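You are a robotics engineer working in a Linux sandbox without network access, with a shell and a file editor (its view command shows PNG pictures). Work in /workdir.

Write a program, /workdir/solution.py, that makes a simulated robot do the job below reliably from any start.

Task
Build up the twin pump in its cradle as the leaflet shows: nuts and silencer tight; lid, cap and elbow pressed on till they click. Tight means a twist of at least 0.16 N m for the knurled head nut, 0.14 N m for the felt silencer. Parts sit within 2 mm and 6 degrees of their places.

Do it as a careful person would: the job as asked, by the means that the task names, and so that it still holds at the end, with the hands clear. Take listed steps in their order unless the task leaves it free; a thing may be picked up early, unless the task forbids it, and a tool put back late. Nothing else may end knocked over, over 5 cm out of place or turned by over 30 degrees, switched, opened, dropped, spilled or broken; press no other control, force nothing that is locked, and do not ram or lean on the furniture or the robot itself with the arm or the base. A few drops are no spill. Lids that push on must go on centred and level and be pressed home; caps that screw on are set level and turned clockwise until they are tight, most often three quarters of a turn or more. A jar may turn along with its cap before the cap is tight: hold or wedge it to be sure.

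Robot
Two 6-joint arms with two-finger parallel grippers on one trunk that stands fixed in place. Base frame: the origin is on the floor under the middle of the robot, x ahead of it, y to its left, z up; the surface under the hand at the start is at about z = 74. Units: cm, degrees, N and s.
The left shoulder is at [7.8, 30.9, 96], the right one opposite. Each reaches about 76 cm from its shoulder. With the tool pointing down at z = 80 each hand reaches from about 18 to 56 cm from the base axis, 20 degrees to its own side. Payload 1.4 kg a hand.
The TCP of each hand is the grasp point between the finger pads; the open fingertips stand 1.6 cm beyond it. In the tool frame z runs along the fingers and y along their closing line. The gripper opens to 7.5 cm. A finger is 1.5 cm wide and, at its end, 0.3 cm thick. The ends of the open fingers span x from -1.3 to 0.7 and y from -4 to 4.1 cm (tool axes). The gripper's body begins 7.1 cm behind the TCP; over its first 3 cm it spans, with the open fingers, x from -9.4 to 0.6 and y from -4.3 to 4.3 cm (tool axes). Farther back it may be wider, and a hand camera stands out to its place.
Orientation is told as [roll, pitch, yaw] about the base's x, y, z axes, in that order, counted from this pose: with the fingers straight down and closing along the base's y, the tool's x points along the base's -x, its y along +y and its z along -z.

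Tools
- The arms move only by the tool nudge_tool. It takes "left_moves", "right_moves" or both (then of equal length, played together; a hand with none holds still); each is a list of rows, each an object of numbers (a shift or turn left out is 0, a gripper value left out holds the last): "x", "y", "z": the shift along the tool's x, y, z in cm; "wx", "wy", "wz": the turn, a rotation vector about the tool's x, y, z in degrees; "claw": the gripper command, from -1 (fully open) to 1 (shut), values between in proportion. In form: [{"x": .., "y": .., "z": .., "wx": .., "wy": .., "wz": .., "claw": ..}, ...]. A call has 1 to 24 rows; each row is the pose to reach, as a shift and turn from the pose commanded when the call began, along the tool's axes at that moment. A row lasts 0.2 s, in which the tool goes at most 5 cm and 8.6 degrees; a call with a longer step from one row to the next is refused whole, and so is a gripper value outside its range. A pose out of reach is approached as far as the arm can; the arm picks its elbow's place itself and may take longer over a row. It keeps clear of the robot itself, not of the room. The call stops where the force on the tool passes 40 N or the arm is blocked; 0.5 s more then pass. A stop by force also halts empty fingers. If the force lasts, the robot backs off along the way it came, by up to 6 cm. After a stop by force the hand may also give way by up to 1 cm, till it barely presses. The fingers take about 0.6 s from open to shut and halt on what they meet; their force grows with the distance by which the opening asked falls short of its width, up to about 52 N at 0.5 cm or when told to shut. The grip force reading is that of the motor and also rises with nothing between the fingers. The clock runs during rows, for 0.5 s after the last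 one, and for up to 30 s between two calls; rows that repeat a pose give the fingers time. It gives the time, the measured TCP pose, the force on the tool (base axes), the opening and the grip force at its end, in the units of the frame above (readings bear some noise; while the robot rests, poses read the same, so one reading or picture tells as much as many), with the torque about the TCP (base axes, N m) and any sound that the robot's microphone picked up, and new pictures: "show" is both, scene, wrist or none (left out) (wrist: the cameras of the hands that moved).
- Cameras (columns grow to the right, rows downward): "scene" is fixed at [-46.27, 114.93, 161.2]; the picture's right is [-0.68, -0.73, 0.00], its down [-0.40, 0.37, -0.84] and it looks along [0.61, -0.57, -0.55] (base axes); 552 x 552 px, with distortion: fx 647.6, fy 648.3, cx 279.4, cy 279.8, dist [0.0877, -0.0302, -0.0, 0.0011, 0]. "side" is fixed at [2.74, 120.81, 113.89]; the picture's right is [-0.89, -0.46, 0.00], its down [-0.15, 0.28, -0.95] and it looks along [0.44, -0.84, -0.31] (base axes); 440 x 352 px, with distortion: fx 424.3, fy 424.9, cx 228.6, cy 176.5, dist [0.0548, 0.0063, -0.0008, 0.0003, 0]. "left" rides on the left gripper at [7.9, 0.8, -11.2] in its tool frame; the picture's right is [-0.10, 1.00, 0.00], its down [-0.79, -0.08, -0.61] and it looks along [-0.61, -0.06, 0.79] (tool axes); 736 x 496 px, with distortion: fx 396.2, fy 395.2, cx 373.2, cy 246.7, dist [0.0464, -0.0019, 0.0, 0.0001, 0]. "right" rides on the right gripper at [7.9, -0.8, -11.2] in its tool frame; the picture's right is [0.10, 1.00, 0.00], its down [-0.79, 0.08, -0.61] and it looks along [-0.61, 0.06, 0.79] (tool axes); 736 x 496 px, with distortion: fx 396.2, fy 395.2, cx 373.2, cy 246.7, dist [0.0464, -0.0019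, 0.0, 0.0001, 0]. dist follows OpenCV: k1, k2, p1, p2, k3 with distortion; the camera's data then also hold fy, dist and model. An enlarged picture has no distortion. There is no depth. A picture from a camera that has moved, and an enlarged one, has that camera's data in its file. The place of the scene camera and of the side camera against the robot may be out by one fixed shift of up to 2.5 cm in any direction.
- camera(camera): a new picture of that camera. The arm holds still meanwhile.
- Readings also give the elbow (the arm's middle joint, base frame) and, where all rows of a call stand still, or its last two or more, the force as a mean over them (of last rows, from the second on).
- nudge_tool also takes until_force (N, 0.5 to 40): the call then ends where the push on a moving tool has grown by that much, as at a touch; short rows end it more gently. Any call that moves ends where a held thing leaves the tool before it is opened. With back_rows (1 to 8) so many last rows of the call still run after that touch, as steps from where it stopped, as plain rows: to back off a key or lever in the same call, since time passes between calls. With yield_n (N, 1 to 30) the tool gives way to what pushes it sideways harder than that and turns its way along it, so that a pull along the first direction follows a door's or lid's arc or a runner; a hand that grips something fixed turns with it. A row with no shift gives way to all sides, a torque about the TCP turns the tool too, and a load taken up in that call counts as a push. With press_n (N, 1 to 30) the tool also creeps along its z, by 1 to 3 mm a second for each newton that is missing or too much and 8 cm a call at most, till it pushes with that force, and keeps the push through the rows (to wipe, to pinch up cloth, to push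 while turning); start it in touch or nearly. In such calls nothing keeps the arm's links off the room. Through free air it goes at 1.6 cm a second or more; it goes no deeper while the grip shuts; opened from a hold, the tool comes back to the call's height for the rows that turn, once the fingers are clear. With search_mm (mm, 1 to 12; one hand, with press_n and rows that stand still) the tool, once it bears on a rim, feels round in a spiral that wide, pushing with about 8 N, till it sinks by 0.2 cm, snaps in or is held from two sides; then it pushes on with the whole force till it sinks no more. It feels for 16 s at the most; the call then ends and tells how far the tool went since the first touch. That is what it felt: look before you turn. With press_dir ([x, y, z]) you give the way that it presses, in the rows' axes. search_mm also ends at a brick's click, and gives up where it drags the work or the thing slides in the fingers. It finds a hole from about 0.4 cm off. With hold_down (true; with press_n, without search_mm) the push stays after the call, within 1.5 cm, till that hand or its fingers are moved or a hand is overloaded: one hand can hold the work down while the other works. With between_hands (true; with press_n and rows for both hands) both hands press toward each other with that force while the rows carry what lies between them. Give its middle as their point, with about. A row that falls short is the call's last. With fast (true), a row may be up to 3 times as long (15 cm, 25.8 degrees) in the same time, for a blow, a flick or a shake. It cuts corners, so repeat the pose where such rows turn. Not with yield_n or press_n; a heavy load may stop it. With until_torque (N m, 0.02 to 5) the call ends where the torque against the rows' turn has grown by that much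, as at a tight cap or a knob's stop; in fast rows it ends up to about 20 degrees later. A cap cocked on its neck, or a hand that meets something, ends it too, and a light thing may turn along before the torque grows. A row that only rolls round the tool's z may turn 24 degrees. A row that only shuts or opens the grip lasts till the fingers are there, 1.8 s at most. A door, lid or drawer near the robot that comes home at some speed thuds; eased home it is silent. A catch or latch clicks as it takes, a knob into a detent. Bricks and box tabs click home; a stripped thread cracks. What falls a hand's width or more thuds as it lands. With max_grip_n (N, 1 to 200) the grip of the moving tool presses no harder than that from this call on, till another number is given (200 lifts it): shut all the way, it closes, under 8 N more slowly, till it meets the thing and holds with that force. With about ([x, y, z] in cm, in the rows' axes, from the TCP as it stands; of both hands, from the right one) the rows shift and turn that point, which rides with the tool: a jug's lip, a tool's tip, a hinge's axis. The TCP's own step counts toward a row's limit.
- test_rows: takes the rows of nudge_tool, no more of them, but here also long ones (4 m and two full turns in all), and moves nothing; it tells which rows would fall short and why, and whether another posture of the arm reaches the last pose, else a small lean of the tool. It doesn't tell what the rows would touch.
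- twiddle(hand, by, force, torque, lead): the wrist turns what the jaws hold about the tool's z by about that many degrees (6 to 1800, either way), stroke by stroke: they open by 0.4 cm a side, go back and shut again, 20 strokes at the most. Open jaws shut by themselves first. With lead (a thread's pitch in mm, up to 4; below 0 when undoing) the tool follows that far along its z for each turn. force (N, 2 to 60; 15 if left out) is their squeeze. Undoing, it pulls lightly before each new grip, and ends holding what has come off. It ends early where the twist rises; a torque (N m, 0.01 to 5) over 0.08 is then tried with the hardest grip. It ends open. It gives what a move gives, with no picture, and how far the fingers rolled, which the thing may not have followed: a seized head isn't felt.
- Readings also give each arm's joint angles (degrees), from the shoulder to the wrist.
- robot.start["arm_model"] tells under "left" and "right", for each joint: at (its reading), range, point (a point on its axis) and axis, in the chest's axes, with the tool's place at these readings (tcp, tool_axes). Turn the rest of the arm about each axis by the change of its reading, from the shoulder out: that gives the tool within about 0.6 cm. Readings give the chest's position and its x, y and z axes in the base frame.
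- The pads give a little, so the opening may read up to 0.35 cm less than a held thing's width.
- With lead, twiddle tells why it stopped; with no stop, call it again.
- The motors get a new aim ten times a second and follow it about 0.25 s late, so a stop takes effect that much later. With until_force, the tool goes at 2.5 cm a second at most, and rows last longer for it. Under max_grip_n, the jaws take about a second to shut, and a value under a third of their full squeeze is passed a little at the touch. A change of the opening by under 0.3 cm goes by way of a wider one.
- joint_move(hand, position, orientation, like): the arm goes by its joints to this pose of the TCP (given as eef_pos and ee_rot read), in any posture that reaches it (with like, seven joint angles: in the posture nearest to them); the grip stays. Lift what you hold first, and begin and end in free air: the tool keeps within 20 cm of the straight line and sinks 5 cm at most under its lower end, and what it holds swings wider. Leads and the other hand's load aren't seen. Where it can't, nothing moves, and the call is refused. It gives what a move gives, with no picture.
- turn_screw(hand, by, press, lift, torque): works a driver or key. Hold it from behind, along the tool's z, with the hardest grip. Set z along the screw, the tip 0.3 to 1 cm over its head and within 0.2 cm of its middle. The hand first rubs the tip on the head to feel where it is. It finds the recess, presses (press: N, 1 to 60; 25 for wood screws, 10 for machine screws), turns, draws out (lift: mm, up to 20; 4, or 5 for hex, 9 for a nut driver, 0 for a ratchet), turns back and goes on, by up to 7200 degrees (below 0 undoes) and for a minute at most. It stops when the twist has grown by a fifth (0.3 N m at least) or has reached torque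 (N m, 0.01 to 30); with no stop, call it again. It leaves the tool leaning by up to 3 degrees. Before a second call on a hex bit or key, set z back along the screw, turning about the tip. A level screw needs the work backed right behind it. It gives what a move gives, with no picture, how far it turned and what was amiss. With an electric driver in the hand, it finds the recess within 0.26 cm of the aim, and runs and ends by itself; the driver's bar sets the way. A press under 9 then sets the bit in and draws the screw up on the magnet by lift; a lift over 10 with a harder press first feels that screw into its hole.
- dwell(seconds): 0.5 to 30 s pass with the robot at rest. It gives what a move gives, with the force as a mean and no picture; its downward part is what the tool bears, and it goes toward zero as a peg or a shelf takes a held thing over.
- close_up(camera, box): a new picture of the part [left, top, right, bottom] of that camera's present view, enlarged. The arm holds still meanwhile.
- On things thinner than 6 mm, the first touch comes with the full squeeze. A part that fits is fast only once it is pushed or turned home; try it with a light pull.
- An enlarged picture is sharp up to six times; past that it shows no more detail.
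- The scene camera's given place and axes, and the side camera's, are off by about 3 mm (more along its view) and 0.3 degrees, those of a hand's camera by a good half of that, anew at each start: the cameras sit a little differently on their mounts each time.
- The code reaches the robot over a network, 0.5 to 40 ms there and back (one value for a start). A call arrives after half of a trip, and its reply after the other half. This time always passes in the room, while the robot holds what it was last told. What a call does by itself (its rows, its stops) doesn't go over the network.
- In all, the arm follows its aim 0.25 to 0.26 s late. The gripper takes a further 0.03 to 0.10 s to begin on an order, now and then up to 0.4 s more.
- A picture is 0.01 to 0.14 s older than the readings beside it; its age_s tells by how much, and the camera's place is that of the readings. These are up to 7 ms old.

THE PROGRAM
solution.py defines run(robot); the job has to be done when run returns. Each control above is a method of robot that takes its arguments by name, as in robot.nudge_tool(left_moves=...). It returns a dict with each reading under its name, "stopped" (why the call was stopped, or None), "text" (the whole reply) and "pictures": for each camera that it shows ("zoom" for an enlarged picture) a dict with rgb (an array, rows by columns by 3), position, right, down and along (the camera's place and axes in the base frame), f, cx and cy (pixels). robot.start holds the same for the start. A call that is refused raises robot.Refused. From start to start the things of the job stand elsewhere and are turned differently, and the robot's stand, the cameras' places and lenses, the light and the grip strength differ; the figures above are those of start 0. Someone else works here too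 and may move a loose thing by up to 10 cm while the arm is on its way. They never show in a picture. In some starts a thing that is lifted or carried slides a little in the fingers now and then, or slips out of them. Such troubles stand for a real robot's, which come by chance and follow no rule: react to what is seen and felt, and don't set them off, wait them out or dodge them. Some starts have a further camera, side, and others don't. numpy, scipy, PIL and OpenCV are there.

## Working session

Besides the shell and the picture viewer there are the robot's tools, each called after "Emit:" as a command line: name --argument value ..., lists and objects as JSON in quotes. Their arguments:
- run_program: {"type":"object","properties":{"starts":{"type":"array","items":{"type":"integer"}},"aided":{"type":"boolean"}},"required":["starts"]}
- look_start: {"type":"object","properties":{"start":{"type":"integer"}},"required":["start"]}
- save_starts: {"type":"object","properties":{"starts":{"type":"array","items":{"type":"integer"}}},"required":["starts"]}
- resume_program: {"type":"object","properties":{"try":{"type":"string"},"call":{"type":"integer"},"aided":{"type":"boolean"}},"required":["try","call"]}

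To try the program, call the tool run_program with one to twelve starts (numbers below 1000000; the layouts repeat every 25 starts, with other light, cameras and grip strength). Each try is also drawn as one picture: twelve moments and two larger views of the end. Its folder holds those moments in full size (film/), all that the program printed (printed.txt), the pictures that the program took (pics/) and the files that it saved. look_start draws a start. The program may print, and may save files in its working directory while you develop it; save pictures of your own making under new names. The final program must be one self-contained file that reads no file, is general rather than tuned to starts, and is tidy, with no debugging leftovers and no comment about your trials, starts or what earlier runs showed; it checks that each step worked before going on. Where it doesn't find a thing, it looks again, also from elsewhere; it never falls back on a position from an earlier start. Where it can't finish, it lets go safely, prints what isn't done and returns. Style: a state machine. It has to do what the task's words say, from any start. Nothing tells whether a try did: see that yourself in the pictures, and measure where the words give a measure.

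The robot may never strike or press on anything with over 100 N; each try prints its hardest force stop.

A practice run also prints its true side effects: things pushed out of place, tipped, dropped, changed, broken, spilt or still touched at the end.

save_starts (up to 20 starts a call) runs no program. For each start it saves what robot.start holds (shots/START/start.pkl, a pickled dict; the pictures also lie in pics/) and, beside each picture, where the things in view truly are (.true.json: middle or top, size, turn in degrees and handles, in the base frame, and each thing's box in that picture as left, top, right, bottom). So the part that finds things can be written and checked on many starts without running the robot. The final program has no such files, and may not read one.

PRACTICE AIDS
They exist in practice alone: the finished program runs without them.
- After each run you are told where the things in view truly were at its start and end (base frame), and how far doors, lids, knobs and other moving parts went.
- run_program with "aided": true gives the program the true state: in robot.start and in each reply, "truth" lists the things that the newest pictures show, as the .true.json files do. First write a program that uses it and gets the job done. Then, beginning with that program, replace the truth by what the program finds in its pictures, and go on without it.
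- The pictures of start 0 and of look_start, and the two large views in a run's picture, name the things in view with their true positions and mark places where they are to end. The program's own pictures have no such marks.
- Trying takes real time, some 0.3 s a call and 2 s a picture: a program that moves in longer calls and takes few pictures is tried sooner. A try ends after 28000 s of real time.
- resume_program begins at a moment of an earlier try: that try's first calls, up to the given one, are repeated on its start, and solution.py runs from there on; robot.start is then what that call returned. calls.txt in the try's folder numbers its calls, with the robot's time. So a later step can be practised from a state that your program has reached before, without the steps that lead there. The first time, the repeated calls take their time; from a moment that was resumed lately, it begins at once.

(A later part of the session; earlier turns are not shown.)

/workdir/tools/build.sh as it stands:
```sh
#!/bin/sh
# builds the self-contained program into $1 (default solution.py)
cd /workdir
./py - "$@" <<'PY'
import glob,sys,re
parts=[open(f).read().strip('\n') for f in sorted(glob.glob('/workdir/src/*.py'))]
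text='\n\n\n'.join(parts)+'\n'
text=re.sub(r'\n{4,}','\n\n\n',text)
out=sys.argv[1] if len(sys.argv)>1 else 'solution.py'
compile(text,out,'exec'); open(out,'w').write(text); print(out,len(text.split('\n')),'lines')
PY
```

```bash
cd /workdir; cat src/d_arm.py; sed -n 60,100p src/e_route.py
```

```text
# ---------------------------------------------------------------- the arms

class Chain:
    """The links of one arm. All methods take any number of postures at once."""

    UPPER, FORE, BEND, WRIST, HAND, ASIDE = 26.4, 25.23, 13.77, 7.39, 16.64, 4.39
    LOW = np.array([-148.0, -88.0, BEND + 11, -88.0, 2.0, -118.0])
    HIGH = np.array([173.0, 118.0, 175.0, 88.0, 178.0, 118.0])

    def __init__(self, side):
        self.sign = 1.0 if side == "right" else -1.0
        self.foot = np.array([6.0, -30.0 * self.sign, 96.0])

    def forward(self, joints):
        """The places and the axes of the joints, and the tool's pose."""
        swing, lift, elbow, nod, sway, roll = np.radians(np.moveaxis(np.asarray(joints, float), -1, 0))[..., None]
        out = np.cos(swing) * [1, 0, 0] + np.sin(swing) * [0, self.sign, 0]
        across = np.cross(UP, out)

        def lean(angle):
            return np.sin(angle) * out + np.cos(angle) * UP
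        pitch = lift + elbow + nod
        shoulder = self.foot + 2 * out
        middle = shoulder + self.UPPER * lean(lift)
        wrist = middle + self.FORE * lean(lift + elbow - np.radians(self.BEND))
        knuckle = wrist + self.WRIST * lean(pitch)
        z = lean(pitch) * np.sin(sway) + across * self.sign * np.cos(sway)
        flat = lean(pitch + np.pi / 2)
        x = flat * np.cos(roll) + np.cross(z, flat) * self.sign * np.sin(roll)
        tool = np.zeros(z.shape[:-1] + (4, 4))
        tool[..., :3, :] = np.stack([x, np.cross(z, x), z, knuckle + self.HAND * z + self.ASIDE * x], -1)
        tool[..., 3, 3] = 1
        places = np.stack([shoulder - 2 * out, shoulder, middle, wrist, knuckle, knuckle], -2)
        axes = np.stack([self.sign * np.cross(out, across), across, across, across, self.sign * flat, self.sign * z], -2)
        return places, axes, tool

    def tool(self, joints):
        return self.forward(joints)[2]

    def solve(self, tool):
        """The joint angles for a pose of the tool; out of reach, the elbow is straight."""
        x, z = tool[..., :3, 0], tool[..., :3, 2]
        knuckle = tool[..., :3, 3] - self.HAND * z - self.ASIDE * x - self.foot
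        out = unit(knuckle * [1, 1, 0])
        pitch = np.arctan2((z * out).sum(-1), z[..., 2]) % (2 * np.pi)
        sway = np.arcsin(np.clip((z * np.cross(UP, out)).sum(-1), -1, 1))
        far = (knuckle * out).sum(-1) - 2 - self.WRIST * np.sin(pitch)
        high = knuckle[..., 2] - self.WRIST * np.cos(pitch)
        fold = (far ** 2 + high ** 2 - self.UPPER ** 2 - self.FORE ** 2) / (2 * self.UPPER * self.FORE)
        fold = np.arccos(np.clip(fold, -1, 1))
        lift = np.arctan2(far, high) - np.arctan2(self.FORE * np.sin(fold), self.UPPER + self.FORE * np.cos(fold))
        elbow = fold + np.radians(self.BEND)
        flat = out * np.cos(pitch)[..., None] - UP * np.sin(pitch)[..., None]
        roll = np.arctan2((x * np.cross(z, flat)).sum(-1), (x * flat).sum(-1))
        return np.degrees(np.stack([self.sign * np.arctan2(out[..., 1], out[..., 0]), lift, elbow, pitch - lift - elbow,
                                    np.pi / 2 - self.sign * sway, self.sign * roll], -1))

    def slack(self, joints):
        """Degrees left to the nearest joint limit."""
        return np.minimum(joints - self.LOW, self.HIGH - joints).min(-1)

    def rates(self, joints, point):
        """How a point that rides with the tool shifts and turns for each joint's degree, in base axes."""
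        places, axes, _ = self.forward(joints)
        return np.r_[np.radians(np.cross(axes, point - places)).T, axes.T]

    def torques(self, joints):
        """The torque of the arm's weight on each joint, in N m."""
        places, axes, tool = self.forward(joints)
        hand = tool[..., :3, :] @ [-2, 0, -12, 1]
        masses = ((places[..., 1:3, :].mean(-2), 1.0, 2), (places[..., 2:4, :].mean(-2), 1.0, 3),
                  (places[..., 4, :], 0.6, 4), (hand, 0.7, 6))
        return sum((np.cross(where[..., None, :] - places, -0.098 * mass * UP) * axes).sum(-1) * (np.arange(6) < count)
                   for where, mass, count in masses)


class Gauge:
    """Kalman filter of how the true arms differ from their readings, and of where the pump stands.

    Per arm it holds the joints' zero errors and their give under load, a step of the arm's foot,
    a step of the tool, and a further step of the tool that holds only near the present posture.
    """

    ZERO, GIVE, FOOT, TOOL, LOCAL = (slice(6 * k, 6 * k + 6) for k in range(5))
    PUMP = slice(60, 66)
    LOCAL_DOUBT = np.array([0.06, 0.06, 0.06, 0.2, 0.2, 0.2])

    def __init__(self):
        doubt = np.r_[[2.6] * 6, 0.01, 0.12, 0.25, 0.5, 0.5, 0.4, 0.15, 0.15, 0.15, 0.3, 0.6, 0.2,
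                      0.08, 0.08, 0.12, 0.25, 0.25, 0.25, self.LOCAL_DOUBT]
        state = np.zeros(30)
        state[self.GIVE] = 0.0, 0.03, 0.1, 0.6, 1.0, 0.4
        self.state = np.r_[state, state, np.zeros(6)]
        self.doubt = np.diag(np.r_[doubt, doubt, np.full(6, 1e-3)] ** 2)
        self.pump_origin = None

    @property
    def pump(self):
        return self.pump_origin @ step(self.state[self.PUMP])

    def place_pump(self, where):
        self.pump_origin = where
        self.state[self.PUMP] = 0
        self.doubt[self.PUMP, :] = self.doubt[:, self.PUMP] = 0
        self.doubt[self.PUMP, self.PUMP] = spread([2, 2, 0.06], [0.1, 0.1, 4])

    def learn(self, rows, total, offset, left):
        """Takes in a result `offset` with covariance `left`, where `total` was its covariance beforehand."""
        gain = self.doubt @ rows.T @ np.linalg.inv(total)
        self.state += gain @ offset
        self.doubt -= gain @ (total - left) @ gain.T
        self.doubt = (self.doubt + self.doubt.T) / 2

    def fade(self, first, keep):
        """Lets the local step of the arm whose states begin at `first` fade after a move."""
        local = np.arange(first + self.LOCAL.start, first + self.LOCAL.stop)
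        self.state[local] *= keep
        self.doubt[local, :] *= keep
        self.doubt[:, local] *= keep
        self.doubt[local, local] += (1 - keep ** 2) * self.LOCAL_DOUBT ** 2


class Arm:
    """One arm: its readings, its true pose, and moves that allow for the friction in its joints."""

    OPEN = 7.5
    TIPS = np.array([0.0, 0.0, 1.5])
    FRICTION = np.array([0.22, 0.72, 0.52, 0.5, 0.5, 0.38])
    PLAY = np.array([0.15, 0.03, 0.0, 0.0, 0.08, 0.03])
    JERK = np.array([0.08, 0.14, 0.14, 0.14, 0.08, 0.12])
    SAG = np.array([0.5, 1.4, 1.3, 1.5, 3.0, 2.0])
    STIFFNESS = np.radians([80, 80, 80, 10, 10, 10])
    SUBSETS = np.array(list(itertools.product((0.0, 1.0), repeat=6)))

    def __init__(self, robot, side, gauge):
        self.robot, self.side, self.gauge = robot, side, gauge
        self.chain = Chain(side)
        self.first = 0 if side == "left" else 30
        self.mount = camera_mount(side)
        self.friction, self.sag = self.FRICTION.copy(), np.zeros(6)
        self.joints, self.clicks = None, 0
        self.take(robot.start)
        self.aim, self.astray = self.joints.copy(), True
        # The joints' errors are known to all but cancel at the fingertips.
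        posture = np.array([0.0, 26.0, 94.0, 60.0, 90.0, 0.0])
        rows = self.sensitivity(posture)[:3]
        miss = step_of(inverse(self.true(posture)) @ shifted(self.chain.tool(posture), -0.4 * UP))[:3]
        total, noise = rows @ gauge.doubt @ rows.T, 0.3 ** 2 * np.eye(3)
        share = total @ np.linalg.inv(total + noise)
        gauge.learn(rows, total, share @ miss, share @ noise)

    # -- readings and true poses

    def take(self, reply):
        turned = Rotation.from_euler("xyz", reply[self.side + "_ee_rot"], degrees=True).as_matrix()
        joints = self.chain.solve(pose(reply[self.side + "_eef_pos"], turned @ DOWNWARD))
        if self.joints is not None:
            self.gauge.fade(self.first, 0.98 * np.exp(-norm(joints - self.joints) / 25))
        self.joints = joints
        self.width = float(reply[self.side + "_width"])
        self.force = np.array(reply[self.side + "_wrist_force"], float)
        self.reply = reply
        heard = reply.get("text", "").partition("heard:")[2]
        self.clicks += "snap" in heard or "click" in heard

    def errors(self, part):
        return self.gauge.state[self.first:self.first + 30][part]

    def foot_step(self):
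        foot = pose(self.chain.foot)
        return foot @ step(self.errors(Gauge.FOOT)) @ inverse(foot)

    def bend(self, joints):
        return self.errors(Gauge.ZERO) + self.errors(Gauge.GIVE) * self.chain.torques(joints)

    def true(self, joints):
        """The tool's true pose at these readings."""
        return self.foot_step() @ self.chain.tool(joints + self.bend(joints)) @ step(
            self.errors(Gauge.TOOL) + self.errors(Gauge.LOCAL))

    def joints_for(self, tool):
        """The readings at which the tool truly has this pose."""
        links = self.chain.solve(inverse(self.foot_step()) @ tool @ inverse(
            step(self.errors(Gauge.TOOL) + self.errors(Gauge.LOCAL))))
        return links - self.bend(links - self.errors(Gauge.ZERO))

    def slack(self, joints):
        return np.minimum(self.chain.slack(joints), (joints + self.bend(joints))[..., 2] - Chain.LOW[2])

    @property
    def links(self):
        """The readings less the play in the gears."""
        return self.joints - self.PLAY * np.clip((self.aim - self.joints) / 0.3, -1, 1)

    @property
    def tool(self):
        return self.true(self.links)

    @property
    def camera(self):
        return self.tool @ self.mount

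    def sensitivity(self, joints):
        """How the tool's true pose, as a step in its own frame, changes with the gauge's states."""
        tool = self.true(joints)
        rates = np.kron(np.eye(2), tool[:3, :3].T) @ self.chain.rates(joints + self.bend(joints), tool[:3, 3])
        rows = np.zeros((6, len(self.gauge.state)))
        rows[:, self.first:self.first + 30] = np.c_[
            rates, rates * self.chain.torques(joints), adjoint(inverse(tool) @ pose(self.chain.foot)), np.eye(6), np.eye(6)]
        return rows

    # -- moves

    def claw(self, width):
        return float(np.clip(1 - 2 * width / self.OPEN, -1, 1))

    def send(self, aims, width=None, **options):
        """Plays these joint aims as rows of one call. False if it was stopped or fell short."""
        back = inverse(self.chain.tool(self.aim))
        rows = [dict(zip(("x", "y", "z", "wx", "wy", "wz"), map(float, step_of(back @ tool))))
                for tool in self.chain.tool(np.array(aims))]
        if width is not None:
            rows = [dict(row, claw=self.claw(width)) for row in rows]
        self.take(self.robot.nudge_tool(**{self.side + "_moves": rows}, **options))
        self.aim = np.array(aims[-1])
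        if self.reply["stopped"] or "out of reach" in self.reply["text"] or np.abs(self.aim - self.joints).max() > 14:
            self.aim, self.astray = self.joints.copy(), True
            return False
        return True

    def leads(self, way):
        """How far the aims must run ahead for the joints to move this way against their friction."""
        return np.where(way == 0, self.aim - self.joints, self.sag + way * self.friction)

    def learn_leads(self, way):
        """Takes note of how far the joints lag after they have moved this way in free air."""
        miss = self.aim - self.joints - self.leads(way)
        usual = miss.clip(-0.4, 0.4)
        self.sag = np.clip(self.sag + 0.15 * usual + 0.7 * (miss - usual).clip(-self.SAG / 2, self.SAG / 2), -self.SAG, self.SAG)
        self.astray = self.astray or (np.abs(self.sag) >= self.SAG).any()
        self.friction = np.clip(self.friction + 0.06 * usual * way, 0.5 * self.FRICTION, 1.6 * self.FRICTION)

    def strain(self, force, point, joints):
        """How far the aims must lie beyond the joints for a point of the tool to push with this force."""
        rates = self.chain.rates(joints, carry(self.chain.tool(joints), point))
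        return np.degrees(rates[:3].T @ force) / 100 / self.STIFFNESS

    def follow(self, path, pace=4.0, push=None, **options):
        """Moves through these readings, gently at both ends, at `pace` cm a row at most. False if stopped.

        With `push`, the fingertips bear down with so many newtons all along.
        """
        path, stride = np.r_[[self.joints], path], 3 if options.get("fast") else 1
        tools = self.chain.tool(path)
        shifts = np.linalg.norm(np.diff(tools[:, :3, 3], axis=0), axis=1)
        turns = Rotation.from_matrix(tools[:-1, :3, :3].transpose(0, 2, 1) @ tools[1:, :3, :3]).magnitude()
        swings = np.abs(np.diff(path[:, :3], axis=0)).max(1)
        needs = [shifts / pace, np.degrees(turns) / min(1.7 * pace + 1, 7.5 * stride), swings / min(1.5 + 2 * pace, 8)]
        run = np.r_[0, np.cumsum(np.max(needs, 0) + 1e-6)]
        ease = 2.5 if path[-1, 2] < 70 and run[-1] > 1.5 else 1.0
        count = int(np.ceil(run[-1] + (1 + ease) / 2))
        speeds = np.minimum(np.minimum(np.arange(count) + 0.5, (np.arange(count)[::-1] + 0.5) / ease), 1.0)
        marks = np.r_[0, np.cumsum(speeds)] * run[-1] / speeds.sum()
        stations = np.stack([np.interp(marks, run, column) for column in path.T], 1)
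        aims, turning, change = [], stations[0], np.zeros(6)
        idle = self.aim - self.joints if push is None else self.sag
        for station in stations[1:]:
            moved = np.abs(station - turning) > 0.08
            change = np.where(moved, np.where((station - turning) * change > 0, change, 0) + station - turning, change)
            turning = np.where(moved, station, turning)
            aims.append(station + np.where(change == 0, idle, self.leads(np.sign(change)))
                        + self.strain(-(push or 0) * UP, self.TIPS, station))
        while len(aims):
            rows = self.short_rows(aims, stride)
            aims = rows[24:]
            if not self.send(rows[:24], **options):
                return False
        if push is None and run[-1] > 3:
            self.learn_leads(np.sign(change) * (np.abs(change) > 1))
        return True

    def short_rows(self, aims, stride=1):
        """Keeps the aims short of the joints' ends, and splits rows that would be refused as too long."""
        rows, pending = [self.aim], list(np.clip(aims, Chain.LOW - 1.5, Chain.HIGH + 1.5)[::-1])
        while pending:
            move = step_of(inverse(self.chain.tool(rows[-1])) @ self.chain.tool(pending[-1]))
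            if max(norm(move[:3]) / 4.8, norm(move[3:]) / 8.4) > stride:
                pending.append((rows[-1] + pending[-1]) / 2)
            else:
                rows.append(pending.pop())
        return rows[1:]

    def glide(self, goal, pace=1.5, **options):
        """Moves the tool straight to a true pose. False if it was stopped."""
        return self.follow(self.joints_for(between(self.tool, goal)), pace, **options)

    def eased(self, tools):
        """The readings along these poses, as far as they go, with the tool leaning outward where the arm needs it."""
        across = np.cross(unit((tools[0, :3, 3] - self.chain.foot) * [1, 1, 0]), UP) @ tools[0, :3, :3]
        joints = self.joints_for(tools[:, None] @ np.array([swung(self.TIPS, lean * across) for lean in range(25)]))
        fits = self.slack(joints) > min(self.slack(self.joints) - 0.3, 1.0)
        count = max(np.argmin(np.r_[fits.any(1), False]), 1)
        return joints[np.arange(count), np.maximum.accumulate(fits.argmax(1))[:count]]

    def miss(self, goal, point):
        """What is left to go, in base axes, at a point of the tool."""
        tool = self.tool
        return np.r_[carry(goal, point) - carry(tool, point), turn_of(goal[:3, :3] @ tool[:3, :3].T)]

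    def rates(self, point):
        return self.chain.rates(self.joints, carry(self.chain.tool(self.joints), point))

    def best_change(self, miss, point, scales):
        """The change of the joints that best removes the miss, sparing joints whose jerks would do more harm."""
        rates = self.rates(point) / scales[:, None]
        used = rates * self.SUBSETS[:, None, :]
        changes = np.linalg.solve(used.transpose(0, 2, 1) @ used + 0.02 * np.eye(6),
                                  (used.transpose(0, 2, 1) @ (miss / scales))[..., None])[..., 0]
        costs = ((changes @ rates.T - miss / scales) ** 2).sum(1) + self.SUBSETS @ ((self.JERK * rates) ** 2).sum(0)
        return changes[np.argmin(costs[1:]) + 1]

    def creep(self, goal, point, scales):
        """One small move toward a true pose, in free air."""
        change = self.best_change(self.miss(goal, point), point, scales)
        before, way = self.joints, np.sign(change)
        aim = self.links + change + self.leads(way) + self.PLAY * way
        aim = np.where(way * (aim - self.aim) < np.abs(change) * 0.6, self.aim + 0.6 * change, aim)
        self.send(self.short_rows([np.where(way == 0, self.aim, aim)]))
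        self.learn_leads(way * (way * (self.joints - before) > 0.25))

    def settle(self, goal, point=(0, 0, 0), across=0.06, along=0.12, angle=1.0, tries=8):
        """Brings a point of the tool to its place in free air, within these bounds. True if it got there."""
        scales = np.array([across, across, along, angle, angle, 0.7 * angle])
        for attempt in range(tries + 1):
            miss = self.miss(goal, point) / scales
            if max(norm(miss[:2]), abs(miss[2]), norm(miss[3:])) < 1 + 0.08 * attempt:
                return True
            if attempt < tries:
                self.creep(goal, point, scales)
        return False

    def bear(self, force, point):
        """Makes a point of the tool push with this force, in base axes, from where it is."""
        aim = self.joints + self.sag + self.strain(force, point, self.joints)
        self.send(self.short_rows([(self.aim + aim) / 2, aim]))

    def relax(self):
        self.bear(np.zeros(3), self.TIPS)

    def grip(self, width, rows=1):
        self.send([self.aim] * rows, width)

    def regain(self):
        """Makes the aim known again after the robot has moved it by itself. Needs free air."""
        aim = self.chain.tool(self.aim)
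        angles = Rotation.from_matrix(aim[:3, :3] @ DOWNWARD).as_euler("xyz", degrees=True)
        with contextlib.suppress(self.robot.Refused):
            self.take(self.robot.joint_move(hand=self.side, position=aim[:3, 3].tolist(), orientation=angles.tolist(),
                                            like=list(self.reply[self.side + "_joint angles"])))
            self.astray, self.sag = False, np.zeros(6)

    # -- pictures

    def picture(self):
        return View(self.robot.camera(camera=self.side)["pictures"][self.side])

    def close_up(self, lens, points, sharpness=55.0):
        """An enlarged picture of these points of the camera's frame, with at most so many pixels to the cm."""
        pixels = lens.project(points).clip(0, lens.size - 1)
        least = lens.focal[0] / (sharpness * points[:, 2].mean())
        size = np.clip(max((np.ptp(pixels, axis=0) / lens.size).max() * 1.1, least), 0.17, 1) * lens.size
        corner = np.clip((pixels.min(0) + pixels.max(0) - size) / 2, 0, lens.size - size)
        box = [int(value) for value in np.r_[corner, corner + size]]
        return View(self.robot.close_up(camera=self.side, box=box)["pictures"]["zoom"])

            away = np.linalg.norm(self.arm.chain.tool(joints)[:, None, :3, 3] - end_places, axis=2)
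            gaps, heights = self.room(joints)
            roomy = gaps >= np.minimum((end_gaps - 0.15 + 0.15 * away).min(1), self.ROOMY - 0.2)
            high = heights >= np.minimum((end_heights - 0.5 + 0.25 * away).min(1), self.HIGH)
            return roomy & high & (self.arm.slack(joints) > min(self.arm.slack(ends).min() - 0.1, 0))

        if clear(leg(start, goal)).all():
            return leg(start, goal)
        random = np.random.default_rng(0)
        for count, wander in ((60, 1.0), (150, 1.6)):
            nodes = start + np.outer(random.uniform(-0.5, 1.5, count).clip(0, 1), goal - start)
            change = random.normal(size=(count, 6)) * [4, 0, 9, 6, 4, 8] * wander
            change[:, 1] = -random.uniform(2, 32 * wander, count)
            change[:, 3] -= change[:, 1] * random.uniform(0.3, 1, count) + change[:, 2]
            nodes = nodes + change
            raised = np.array([shifted(tool, UP * rise) for tool in self.arm.true(ends) for rise in (2, 4, 7, 11, 16)])
            nodes = np.r_[self.arm.joints_for(raised), nodes]
            nodes = nodes[self.arm.slack(nodes) > 3]
            nodes = np.r_[ends, nodes[clear(nodes)]]
            lengths = np.linalg.norm((nodes[:, None] - nodes) * [1.0, 1.0, 0.8, 0.5, 0.4, 0.3], axis=2) + 4
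            lengths[0, 1] = lengths[1, 0] = np.inf
            checked = set()
            for _ in range(4 * count):
                total, before = dijkstra(np.where(np.isfinite(lengths), lengths, 0), indices=1, return_predecessors=True)
                if not np.isfinite(total[0]):
                    break
                stops = [0]
                while stops[-1] != 1:
                    stops.append(before[stops[-1]])
                for a, b in zip(stops, stops[1:]):
                    if (a, b) not in checked and not clear(leg(nodes[a], nodes[b])).all():
                        lengths[a, b] = lengths[b, a] = np.inf
                        break
                    checked.add((a, b))
                else:
                    return np.concatenate([leg(nodes[a], nodes[b]) for a, b in zip(stops, stops[1:])])
        return None
```

```bash
cd /workdir; tools/build.sh /tmp/sol.py; cat > scratch/lint.py <<'E'
import ast,re,sys,collections
src=open(sys.argv[1]).read(); t=ast.parse(src)
names=collections.Counter(re.findall(r'[A-Za-z_]\w*',src))
used=collections.Counter()
for n in ast.walk(t):
    if isinstance(n,ast.Name) and isinstance(n.ctx,ast.Load): used[n.id]+=1
    if isinstance(n,ast.Attribute) and isinstance(n.ctx,ast.Load): used[n.attr]+=1
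    if isinstance(n,ast.Constant) and isinstance(n.value,str): used[n.value]+=1
for n in ast.walk(t):
    if isinstance(n,(ast.FunctionDef,ast.ClassDef)) and not used[n.name] and not n.name.startswith('__'): print('unused def',n.name)
    if isinstance(n,ast.Attribute) and isinstance(n.ctx,ast.Store) and not used[n.attr]: print('unused attr',n.attr,n.lineno)
    if isinstance(n,ast.Name) and isinstance(n.ctx,ast.Store) and not used[n.id] and n.id!='_': print('unused name',n.id,n.lineno)
    if isinstance(n,ast.FunctionDef):
        loads={m.id for m in ast.walk(n) if isinstance(m,ast.Name) and isinstance(m.ctx,ast.Load)}
        for a in n.args.args:
            if a.arg not in loads and a.arg!='self': print('unused arg',n.name,a.arg)
        for m in ast.walk(n):
            if isinstance(m,ast.Name) and isinstance(m.ctx,ast.Store) and m.id not in loads and m.id!='_': print('unused local',n.name,m.id)
L=src.split('\n')
print('lines',len(L),'>120:',sum(len(l)>120 for l in L),'>130:',sum(len(l)>130 for l in L),'trail',sum(l!=l.rstrip() for l in L))
E
./py scratch/lint.py /tmp/sol.py; cat src/b_vision.py
```

```text
/tmp/sol.py 2818 lines
unused local check kind
lines 2818 >120: 44 >130: 4 trail 0
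# ---------------------------------------------------------------- shapes and their fit to pictures

def outline(length, width, radius=0.0, centre=(0, 0), corners=6):
    """Counter-clockwise corner points of a rounded rectangle."""
    points = []
    for quarter, (sx, sy) in enumerate(((1, 1), (-1, 1), (-1, -1), (1, -1))):
        for angle in np.linspace(0, np.pi / 2, corners if radius else 1) + quarter * np.pi / 2:
            points.append([sx * (length / 2 - radius) + radius * np.cos(angle),
                           sy * (width / 2 - radius) + radius * np.sin(angle)])
    return np.array(points) + centre


def circle(radius, centre=(0, 0), corners=48):
    angles = np.arange(corners) * 2 * np.pi / corners
    return radius * np.c_[np.cos(angles), np.sin(angles)] + centre


def at_height(points, z):
    return np.c_[points, np.full(len(points), float(z))]


class Solid:
    """A convex body."""

    def __init__(self, planes, corners):
        self.planes, self.corners = planes, corners
        self.low, self.high = corners.min(0), corners.max(0)
        self.centre = (self.low + self.high) / 2
        self.radius = np.linalg.norm(corners - self.centre, axis=1).max()


class Shape:
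    """Edges that show in a picture, and convex solids that hide edges."""

    def __init__(self, spacing=0.25, contrast=1.0):
        self.spacing, self.contrast = spacing, contrast
        self.points, self.tangents = np.zeros((0, 3)), np.zeros((0, 3))
        self.posts, self.solids = [], []

    def line(self, corners, closed=False):
        corners = np.array(corners, float)
        if closed:
            corners = np.r_[corners, corners[:1]]
        run = np.r_[0, np.cumsum(np.linalg.norm(np.diff(corners, axis=0), axis=1))]
        count = max(int(run[-1] / self.spacing + 0.37), 14 if closed else 2)
        marks = (np.arange(count) + 0.5) * run[-1] / count

        def along(s):
            return np.stack([np.interp(s, run, c) for c in corners.T], 1)
        self.points = np.r_[self.points, along(marks)]
        self.tangents = np.r_[self.tangents, unit(along(marks + 0.02) - along(marks - 0.02))]
        return self

    def loop(self, points, z):
        return self.line(at_height(points, z), closed=True)

    def ring(self, radius, z, centre=(0, 0)):
        return self.loop(circle(radius, centre), z)

    def post(self, radius, start, end):
        """A round bar, of which the two flanks show."""
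        self.posts.append((radius, np.array(start, float), np.array(end, float)))
        return self

    def solid(self, corners):
        corners = np.array(corners, float)
        self.solids.append(Solid(np.unique(ConvexHull(corners).equations.round(4), axis=0), corners))
        return self

    def prism(self, points, low, high):
        return self.solid(np.r_[at_height(points, low), at_height(points, high)])

    def block(self, points, low, high):
        return self.prism(points, low, high).loop(points, low).loop(points, high)

    def column(self, radius, low, high, centre=(0, 0)):
        self.post(radius, (*centre, low), (*centre, high))
        return self.prism(circle(radius, centre, 20), low, high)

    def add(self, other, where=np.eye(4), edges=True):
        rotation, shift = where[:3, :3], where[:3, 3]
        if edges:
            self.points = np.r_[self.points, carry(where, other.points)]
            self.tangents = np.r_[self.tangents, other.tangents @ rotation.T]
            self.posts += [(r, carry(where, a), carry(where, b)) for r, a, b in other.posts]
        for solid in other.solids:
            normals = solid.planes[:, :3] @ rotation.T
            self.solids.append(Solid(np.c_[normals, solid.planes[:, 3] - normals @ shift], carry(where, solid.corners)))
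        return self

    def hides(self, eye, points, grow=-0.03):
        """Tells for each point whether a solid lies between it and the eye."""
        hidden = np.zeros(len(points), bool)
        rays = points - eye
        directions = unit(rays)
        for solid in self.solids:
            planes, offset = solid.planes, solid.centre - eye
            near = np.flatnonzero(~hidden & (offset @ offset - (directions @ offset) ** 2 < (solid.radius + 0.3) ** 2))
            if not len(near):
                continue
            rate = rays[near] @ planes[:, :3].T
            rate[np.abs(rate) < 1e-9] = 1e-9
            cross = (grow - planes[:, :3] @ eye - planes[:, 3]) / rate
            enter = np.where(rate < 0, cross, 0).max(1)
            leave = np.where(rate > 0, cross, 1).min(1)
            hidden[near] = np.maximum(enter, 0) < np.minimum(leave, 1)
        return hidden

    def edges(self, eye):
        """Points and tangents of all edges as seen from the eye, hidden ones included."""
        points, tangents = [self.points], [self.tangents]
        for radius, start, end in self.posts:
            axis = unit(end - start)
            toward = eye - start - axis * ((eye - start) @ axis)
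            ratio = min(radius / max(norm(toward), 1e-6), 1.0)
            toward = unit(toward)
            count = max(int(norm(end - start) / self.spacing + 0.37), 2)
            spine = start + np.outer((np.arange(count) + 0.5) / count, end - start)
            for side in (-1, 1):
                points.append(spine + radius * (ratio * toward + side * np.sqrt(1 - ratio ** 2) * np.cross(axis, toward)))
                tangents.append(np.tile(axis, (count, 1)))
        return np.concatenate(points), np.concatenate(tangents)

    def gaps(self, centres, radii, enough):
        """How far each ball is from the solids, at least; gaps wider than `enough` are not told apart."""
        flat = centres.reshape(-1, 3)
        radii = np.broadcast_to(radii, centres.shape[:-1]).ravel()
        gaps = np.full(len(flat), float(enough))
        low, high = flat.T - radii - enough, flat.T + radii + enough
        lowest, highest = low.min(1), high.max(1)
        for solid in self.solids:
            if (lowest > solid.high).any() or (highest < solid.low).any():
                continue
            near = np.flatnonzero((low[2] < solid.high[2]) & (low[1] < solid.high[1]) & (high[1] > solid.low[1]))
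            near = near[(low[0, near] < solid.high[0]) & (high[0, near] > solid.low[0])]
            outside = (flat[near] @ solid.planes[:, :3].T + solid.planes[:, 3]).max(1)
            beyond = np.maximum(np.maximum(solid.low - flat[near], flat[near] - solid.high), 0)
            outside = np.where(outside > 0, np.maximum(outside, np.linalg.norm(beyond, axis=1)), outside)
            gaps[near] = np.minimum(gaps[near], outside - radii[near])
        return gaps.reshape(centres.shape[:-1])


class View:
    """One picture with its lens."""

    BINS = 8

    def __init__(self, picture):
        self.rgb = np.ascontiguousarray(picture["rgb"], np.uint8)
        self.size = np.array(self.rgb.shape[1::-1])
        self.focal = np.array([picture["f"], picture.get("fy", picture["f"])], float)
        self.centre = np.array([picture["cx"], picture["cy"]], float)
        self.dist = np.array(picture.get("dist", np.zeros(5)), float)
        self.stated = pose(picture["position"], Rotation.from_matrix(
            np.c_[picture["right"], picture["down"], picture["along"]]).as_matrix())
        self._slopes = self._distances = self._colours = None

    def project(self, points):
        depth = np.maximum(points[..., 2], 0.5)
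        x, y = points[..., 0] / depth, points[..., 1] / depth
        if self.dist.any():
            k1, k2, p1, p2, _ = self.dist
            r2 = np.minimum(x * x + y * y, 3.0)
            gain = 1 + r2 * (k1 + k2 * r2) + 2 * (p2 * x + p1 * y)
            x, y = x * gain + p2 * r2, y * gain + p1 * r2
        return np.stack([x * self.focal[0] + self.centre[0], y * self.focal[1] + self.centre[1]], -1)

    def rays(self, pixels):
        flat = (np.asarray(pixels, float).reshape(-1, 1, 2) - self.centre) / self.focal
        flat = cv2.undistortPoints(flat, np.eye(3), self.dist)[:, 0]
        return np.c_[flat, np.ones(len(flat))]

    def holds(self, pixels, border=3):
        x, y = pixels[..., 0], pixels[..., 1]
        return (x > border) & (y > border) & (x < self.size[0] - 1 - border) & (y < self.size[1] - 1 - border)

    def colours(self):
        """For each colour name, how well each pixel fits it, from 0 to 1."""
        if self._colours is None:
            red, green, blue = cv2.split(cv2.GaussianBlur(self.rgb.astype(np.float32), (0, 0), 0.9))
            light = (red + green + blue) / 3 + 6
            greens = np.array([(green - red) / 0.42, (green - blue) / 0.2]) / light
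            greenish = greens.min(0)[::4, ::4] > 0.3
            if greenish.mean() > 0.25:
                greens /= np.median(greens[:, ::4, ::4][:, greenish], axis=1).clip(0.55, 1)[:, None, None]
            greenness = greens.min(0)
            level = light / self.mat_light(light, greenness > 0.55)
            warmth, redness = (np.minimum(red, green) - blue) / light, (red - green) / light

            def over(value, low, high):
                return np.clip((value - low) / (high - low), 0, 1)
            maps = {"mat": over(greenness, 0.35, 0.65) * over(level, 0.25, 0.45),
                    "red": over(redness, 0.35, 0.7) * over(warmth, 0.4, 0.25),
                    "copper": over(redness, 0.2, 0.4) * over(warmth, 0.15, 0.3),
                    "yellow": over(warmth, 0.15, 0.4) * over(redness, -0.15, -0.03)
                    * over(redness - 0.5 * np.maximum(warmth - 0.45, 0), 0.6, 0.4),
                    "blue": over((blue - np.maximum(red, green)) / light, 0.12, 0.35)}
            maps["plain"] = 1 - np.max(list(maps.values()), 0)
            maps["dark"] = np.maximum(maps["plain"] * over(level, 1.3, 0.9), over(level, 0.7, 0.5))
            maps["light"] = maps["plain"] * over(level, 0.9, 1.3)
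            maps["brass"] = np.maximum(maps["yellow"], over(warmth, 0.3, 0.5) * (redness < 0))
            maps["paper"] = over(level, 1.1, 1.5) * over((red - blue) / light, -0.12, -0.04)
            self._colours = maps
        return self._colours

    def mat_light(self, light, mat):
        """How bright the mat is about each pixel, so that things in the shade keep their colours."""
        usual = np.median(light[mat]) if mat.mean() > 0.03 else 75.0
        total, weight = (cv2.GaussianBlur(values[::4, ::4].astype(np.float32), (0, 0), 7) for values in (light * mat, mat))
        return cv2.resize(((total + 0.05 * usual) / (weight + 0.05)).clip(0.55 * usual, usual), tuple(self.size.tolist()))

    def colour(self, name, pixels):
        """How well these pixels fit a colour, or miss it if its name begins with "not"."""
        cells = np.rint(pixels.clip(0, self.size - 1)).astype(int)
        values = self.colours()[name.split()[-1]][cells[..., 1], cells[..., 0]]
        return 1 - values if name.startswith("not") else values

    def slopes(self):
        """Colour gradients along the columns and the rows, scaled so that 1 is a faint edge."""
        if self._slopes is None:
            light = cv2.GaussianBlur(np.sqrt(self.rgb.astype(np.float32) + 12), (0, 0), 0.9)
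            mixed = cv2.transform(light, np.array([[.58, .58, .58], [1.2, -1.2, 0], [.6, .6, -1.2]], np.float32))
            gx, gy = (cv2.Sobel(mixed, cv2.CV_32F, *order, scale=0.125) for order in ((1, 0), (0, 1)))
            grain = np.median(np.linalg.norm(gx[::4, ::4], axis=2))
            scale = 1 / max(0.045, 2.5 * grain)
            self._slopes = gx * scale, gy * scale
        return self._slopes

    def distances(self):
        """For each edge direction, the distance to the nearest edge of that direction, at half size."""
        if self._distances is None:
            gx, gy = self.slopes()
            xx, yy, xy = (gx * gx).sum(2), (gy * gy).sum(2), (gx * gy).sum(2)
            angle = 0.5 * np.arctan2(2 * xy, xx - yy)
            strength = np.sqrt(np.hypot(2 * xy, xx - yy)) * 100
            found = cv2.Canny(*((strength * f(angle)).clip(-3e4, 3e4).astype(np.int16) for f in (np.cos, np.sin)),
                              110, 200, L2gradient=True)
            rows, columns = np.nonzero(found)
            bins = angle[rows, columns] * self.BINS / np.pi
            maps = []
            for k in range(self.BINS):
                free = np.ones((self.size[::-1] + 1) // 2, np.uint8)
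                alike = np.abs(wrap(bins - k, self.BINS)) < 0.9
                free[rows[alike] // 2, columns[alike] // 2] = 0
                maps.append(np.minimum(cv2.distanceTransform(free, cv2.DIST_L2, 3) * 2, 255).astype(np.uint8))
            self._distances = np.array(maps)
        return self._distances

    def peaks(self, pixels, normals, reach, contrast=1.0, count=4):
        """The nearest strong edges along each normal: their offsets and their weights."""
        offsets = np.arange(-reach, reach + 1, dtype=np.float32)
        grid = (pixels[:, None] + offsets[None, :, None] * normals[:, None]).astype(np.float32)
        tangent = (normals[:, None, ::-1] * [1.5, -1.5]).astype(np.float32)
        gx, gy = (sum(cv2.remap(g, grid + k * tangent, None, cv2.INTER_LINEAR) for k in (-1, 0, 1)) / 3
                  for g in self.slopes())
        nx, ny = normals[:, 0, None, None], normals[:, 1, None, None]
        power = np.sqrt(((gx * nx + gy * ny) ** 2).sum(2))
        aside = np.sqrt(((gy * nx - gx * ny) ** 2).sum(2))
        left, middle, right = power[:, :-2], power[:, 1:-1], power[:, 2:]
        clean = np.maximum(middle - 1.6 * aside[:, 1:-1], 0)
        weight = ((middle > left) & (middle >= right)) * clean ** 2 / (clean ** 2 + 1.5 * contrast ** 2)
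        weight *= 0.6 + 0.4 * middle / (middle.max(1, keepdims=True) + 1e-6)
        place = offsets[1:-1] + 0.5 * (right - left) / np.maximum(2 * middle - left - right, 1e-6)
        best = np.argsort(-weight * np.exp(-(offsets[1:-1] / reach) ** 2), axis=1)[:, :count]
        return np.take_along_axis(place.clip(-reach, reach), best, 1), np.take_along_axis(weight, best, 1)


class Fit:
    """The pose of a shape in a camera's frame, from the edges in one picture.

    `guess` is the expected pose and `doubt` its covariance, as a step in the shape's frame.
    `cover` holds solids, in the camera's frame, that may hide the shape.
    """

    def __init__(self, view, shape, guess, doubt, cover=None):
        self.view, self.shape, self.cover = view, shape, cover
        self.guess, self.doubt = guess, doubt
        self.pose, self.info = guess, np.zeros((6, 6))
        self.score, self.count, self.rank = 0.0, 0, -9.0
        self.measured = np.zeros(6)

    def visible(self, where):
        eye = inverse(where)[:3, 3]
        points, tangents = self.shape.edges(eye)
        seen = carry(where, points)
        keep = np.flatnonzero((seen[:, 2] > 2) & self.view.holds(self.view.project(seen)))
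        keep = keep[~self.shape.hides(eye, points[keep])]
        if self.cover is not None:
            keep = keep[~self.cover.hides(np.zeros(3), seen[keep], 0.06)]
        return points[keep], tangents[keep]

    def linearise(self, where, points, tangents):
        """Pixels of the edge points, their normals, and how the pixels move with a step."""
        seen = carry(where, points)
        pixels = self.view.project(seen)
        by_shift = np.stack([(self.view.project(seen + 0.01 * axis) - pixels) / 0.01 for axis in where[:3, :3].T], 2)
        by_turn = np.radians(np.cross(points[:, None], by_shift))
        normals = unit(np.einsum("nij,nj->ni", by_shift, tangents))[:, ::-1] * [1, -1]
        return pixels, normals, np.concatenate([by_shift, by_turn], 2)

    def search(self, keep=3, tries=1500):
        """Scatters poses over the doubt and returns those that lie best on the picture's edges."""
        points, tangents = self.visible(self.guess)
        if len(points) < 12:
            return []
        random = np.random.default_rng(0)
        some = random.permutation(len(points))[:160]
        points, tangents = points[some], tangents[some]
        _, normals, moves = self.linearise(self.guess, points, tangents)
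        root = np.linalg.cholesky(self.doubt)
        _, gains, axes = np.linalg.svd((moves @ root).reshape(-1, 6) / np.sqrt(len(points)), full_matrices=False)
        maps = self.view.distances()
        bins = np.rint(np.arctan2(normals[:, 1], normals[:, 0]) * View.BINS / np.pi).astype(int) % View.BINS
        draws = np.r_[np.zeros((1, 6)), random.normal(size=(tries, 6)) * 1.2]
        blur = max(gains[0] * 0.5, 4.0)
        while True:
            steps = draws @ axes @ root.T
            moved = points @ Rotation.from_rotvec(steps[:, 3:], degrees=True).as_matrix().transpose(0, 2, 1)
            pixels = self.view.project(carry(self.guess, moved + steps[:, None, :3]))
            cell = (pixels.clip(0, self.view.size - 1) / 2).astype(int)
            miss = np.where(self.view.holds(pixels), maps[bins, cell[..., 1], cell[..., 0]] / blur, 0.8)
            cost = np.minimum(miss, 1).mean(1) + 0.003 * (draws ** 2).sum(1)
            order = np.argsort(cost)
            if blur <= 4.0:
                break
            blur = max(blur * 0.55, 4.0)
            parents = draws[order[:40]]
            jitter = random.normal(size=(tries // 2, 6)) * np.minimum(0.6 * blur / gains, 0.5)
            draws = np.r_[parents, parents[np.arange(tries // 2) % 40] + jitter]
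        chosen = []
        for k in order[:200]:
            if len(chosen) < keep and all(norm((draws[k] - draws[j]) * gains) > 5 for j in chosen):
                chosen.append(k)
        return [self.guess @ step(steps[k]) for k in chosen]

    def refine(self, where, blurs=(4.0, 2.2, 1.2)):
        """Pulls the edges onto the picture from this pose, and keeps the result if it is the best so far."""
        stiffness = np.linalg.inv(self.doubt)
        points, tangents = self.visible(where)
        for blur in blurs:
            if blur == blurs[-1]:
                points, tangents = self.visible(where)
            if len(points) < 12:
                return self
            pixels, normals, moves = self.linearise(where, points, tangents)
            rows = np.einsum("ni,nij->nj", normals, moves)
            places, weights = self.view.peaks(pixels, normals, int(3 * blur + 3), self.shape.contrast)
            offset, change = step_of(inverse(self.guess) @ where), np.zeros(6)
            for _ in range(6):
                miss = places - (rows @ change)[:, None]
                match = weights * np.exp(-0.5 * (miss / blur) ** 2)
                share = match / (match.sum(1, keepdims=True) + 0.15)
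                scale = min(1.0, 60 / len(points)) / blur ** 2
                info = scale * rows.T @ (rows * share.sum(1)[:, None])
                pull = scale * rows.T @ (share * places).sum(1)
                change = np.linalg.solve(info + stiffness, pull - stiffness @ offset)
            where = where @ step(change)
        score = float(np.minimum(match.max(1) / 0.6, 1).mean())
        total = offset + change
        rank = score * len(points) / (len(points) + 15) - 0.003 * total @ stiffness @ total
        if rank > self.rank:
            self.pose, self.info, self.score, self.count, self.rank = where, info, score, len(points), rank
            self.measured = pull + info @ offset
        return self

    def run(self, keep=3, tries=1500):
        self.refine(self.guess)
        for start in self.search(keep, tries) if keep else ():
            self.refine(start)
        return self.temper() if self.count else self

    def temper(self):
        """Allows for small errors of the shape's own measures, which tell most on its distance."""
        eye = inverse(self.pose)[:3, 3]
        points = self.visible(self.pose)[0]
        if len(points):
            size = max(np.sqrt(points.var(0).sum()), 0.5)
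            ray = np.r_[eye - points.mean(0), 0, 0, 0] * 0.01 / size
            damping = np.linalg.inv(np.eye(6) + self.info @ (np.outer(ray, ray) + spread(0.005, 0.3 / size)))
            self.info, self.measured = damping @ self.info, damping @ self.measured
            self.pose = self.guess @ step(self.left @ self.measured)
        return self

    @property
    def left(self):
        """The covariance of the fitted pose."""
        return np.linalg.inv(self.info + np.linalg.inv(self.doubt))

    @property
    def offset(self):
        return step_of(inverse(self.guess) @ self.pose)




class Paint:
    """The colours of a thing: groups of points in its frame, each with the colour that should show there.

    A group may hold several sets of points; each of its points then needs the colour in one set only.
    """

    def __init__(self, *groups):
        self.groups = [(name, np.array(sets, float), enough) for name, enough, *sets in groups]

    def match(self, view, poses, hidden=None, count=None):
        """For poses in the camera's frame: how well the worst group fits, and the share of points in view."""
        worst, shown = np.ones(len(poses)), np.ones(len(poses))
        for name, sets, enough in self.groups[:count]:
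            alive = np.flatnonzero(worst > 0.3)
            points = sets @ poses[alive, None, :3, :3].transpose(0, 1, 3, 2) + poses[alive, None, None, :3, 3]
            pixels = view.project(points)
            seen = view.holds(pixels) & (points[..., 2] > 3)
            if hidden is not None:
                cells = pixels.clip(0, view.size - 1).astype(int)
                seen &= ~hidden[cells[..., 1], cells[..., 0]]
            values, seen = view.colour(name, pixels).max(1), seen.all(1)
            mean = ((values * seen).sum(1) + 0.27) / (seen.sum(1) + 0.3)
            worst[alive] = np.minimum(worst[alive], np.minimum(mean / enough, 1) * (0.85 + 0.15 * mean))
            shown[alive] = np.minimum(shown[alive], seen.mean(1))
        return worst, shown
```

```bash
cd /workdir; awk 'length>120 {print FILENAME":"FNR":"length": "$0}' src/*.py | sed 's/: \+/: /' | cut -c1-70
```

```text
src/b_vision.py:120:122: points.append(spine + radius * (ratio * towar
src/b_vision.py:209:123: total, weight = (cv2.GaussianBlur(values[::4,
src/b_vision.py:210:122: return cv2.resize(((total + 0.05 * usual) / (
src/c_parts.py:46:122: for corners in ([(0.587, 0.296, 1.379), (0.649,
src/c_parts.py:76:121: shape.column(0.294, 11.0, 17.9, (x, y)).prism(c
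src/c_parts_kinds.py:43:124: lattice = np.array(list(itertools.product
src/c_parts_kinds.py:96:122: return [Grasp(grasp.hold @ self.squared, 
src/c_parts_kinds.py:115:127: points = np.concatenate([np.linspace(a, 
src/c_parts_kinds.py:198:122: BRASS_PORT = ("yellow", 0.45, hoop(0.62,
src/c_parts_kinds.py:240:121: ("blue", 0.45, *([(x, y, z) for x, z in 
src/c_parts_kinds.py:257:128: ((side, 0, 0), (0, -0.67, 2.02), (0, 1, 
src/c_parts_kinds.py:263:123: CAPACITOR.fallen = [Fallen(CAPACITOR, [(
src/d_arm.py:35:121: axes = np.stack([self.sign * np.cross(out, across
src/d_arm.py:210:124: rates, rates * self.chain.torques(joints), adjoi
src/d_arm.py:240:129: self.sag = np.clip(self.sag + 0.15 * usual + 0.7
src/e_route.py:83:121: total, before = dijkstra(np.where(np.isfinite(l
src/f_bench.py:140:123: poses = upright_poses(grid[free & (away < (2.6
src/f_bench.py:189:125: if known.kind is kind and norm(known.place - p
src/f_bench.py:227:127: self.fixtures = [(shape, where) for shape, whe
src/g_hand.py:24:128: for tilt in (-20, 0, 15, 30, 40, 45, 50, 55, 60,
src/g_hand.py:50:128: if min(Space(self, obstacles, each).gaps(self.jo
src/g_hand.py:119:127: costs = 0.02 * tilts + 0.12 * np.maximum(35 - s
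src/g_hand.py:130:129: totals.append(np.where(np.linalg.norm(outlines,
src/g_hand.py:149:122: pose(self.chain.foot * [1, 1, 0] + far * level_
src/g_hand.py:200:122: fit, rows = self.sight(view, self.bench.assembl
src/g_hand.py:220:124: """Measures a loose part anew from close by. Tr
src/g_hand.py:226:125: in_sight, in_all = (len(Fit(view, kind.shape, f
src/g_hand.py:259:127: kind, cover = self.part.kind, self.cover(load=F
src/g_hand.py:357:125: return np.isfinite(self.rate(np.array(tools), w
src/g_hand.py:367:128: if not self.has_room([goal], self.grasp.wide) o
src/g_hand.py:447:123: self.settle(shifted(self.gauge.pump @ seat, hei
src/g_hand.py:480:122: return (self.rate(tools, width, obstacles, 20, 
src/h_job.py:41:121: self.bench, self.fitter, self.hands, self.step, s
src/h_job.py:52:128: for margin, way in [*itertools.product((Bench.USU
src/h_job.py:93:127: return 1.5 * sum(plan.hand is hand and abs(plan.g
src/h_job.py:109:123: yield Plan(cost + self.shunned(end.hand, part, e
src/h_job.py:154:132: near = [other for other in self.bench.loose if o
src/h_job.py:155:133: blockers = {other: cost for cost, hand, grasp in
src/h_job.py:156:131: if np.isinf(hand.pick_costs(part.kind, grasp, pa
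src/h_job.py:172:123: free = (gaps > np.minimum(0.5 * gaps[:, :1] - 0.
src/h_job.py:184:135: totals = np.minimum(later, 6 + 0.3 * np.abs(far 
src/h_job.py:237:124: return self.needed + self.step.kind.fallen * (se
src/h_job.py:368:124: self.bench.loose = [other for other in self.benc
src/h_job.py:571:124: _, ways, costs = planner.places(hand, hand.part.
```

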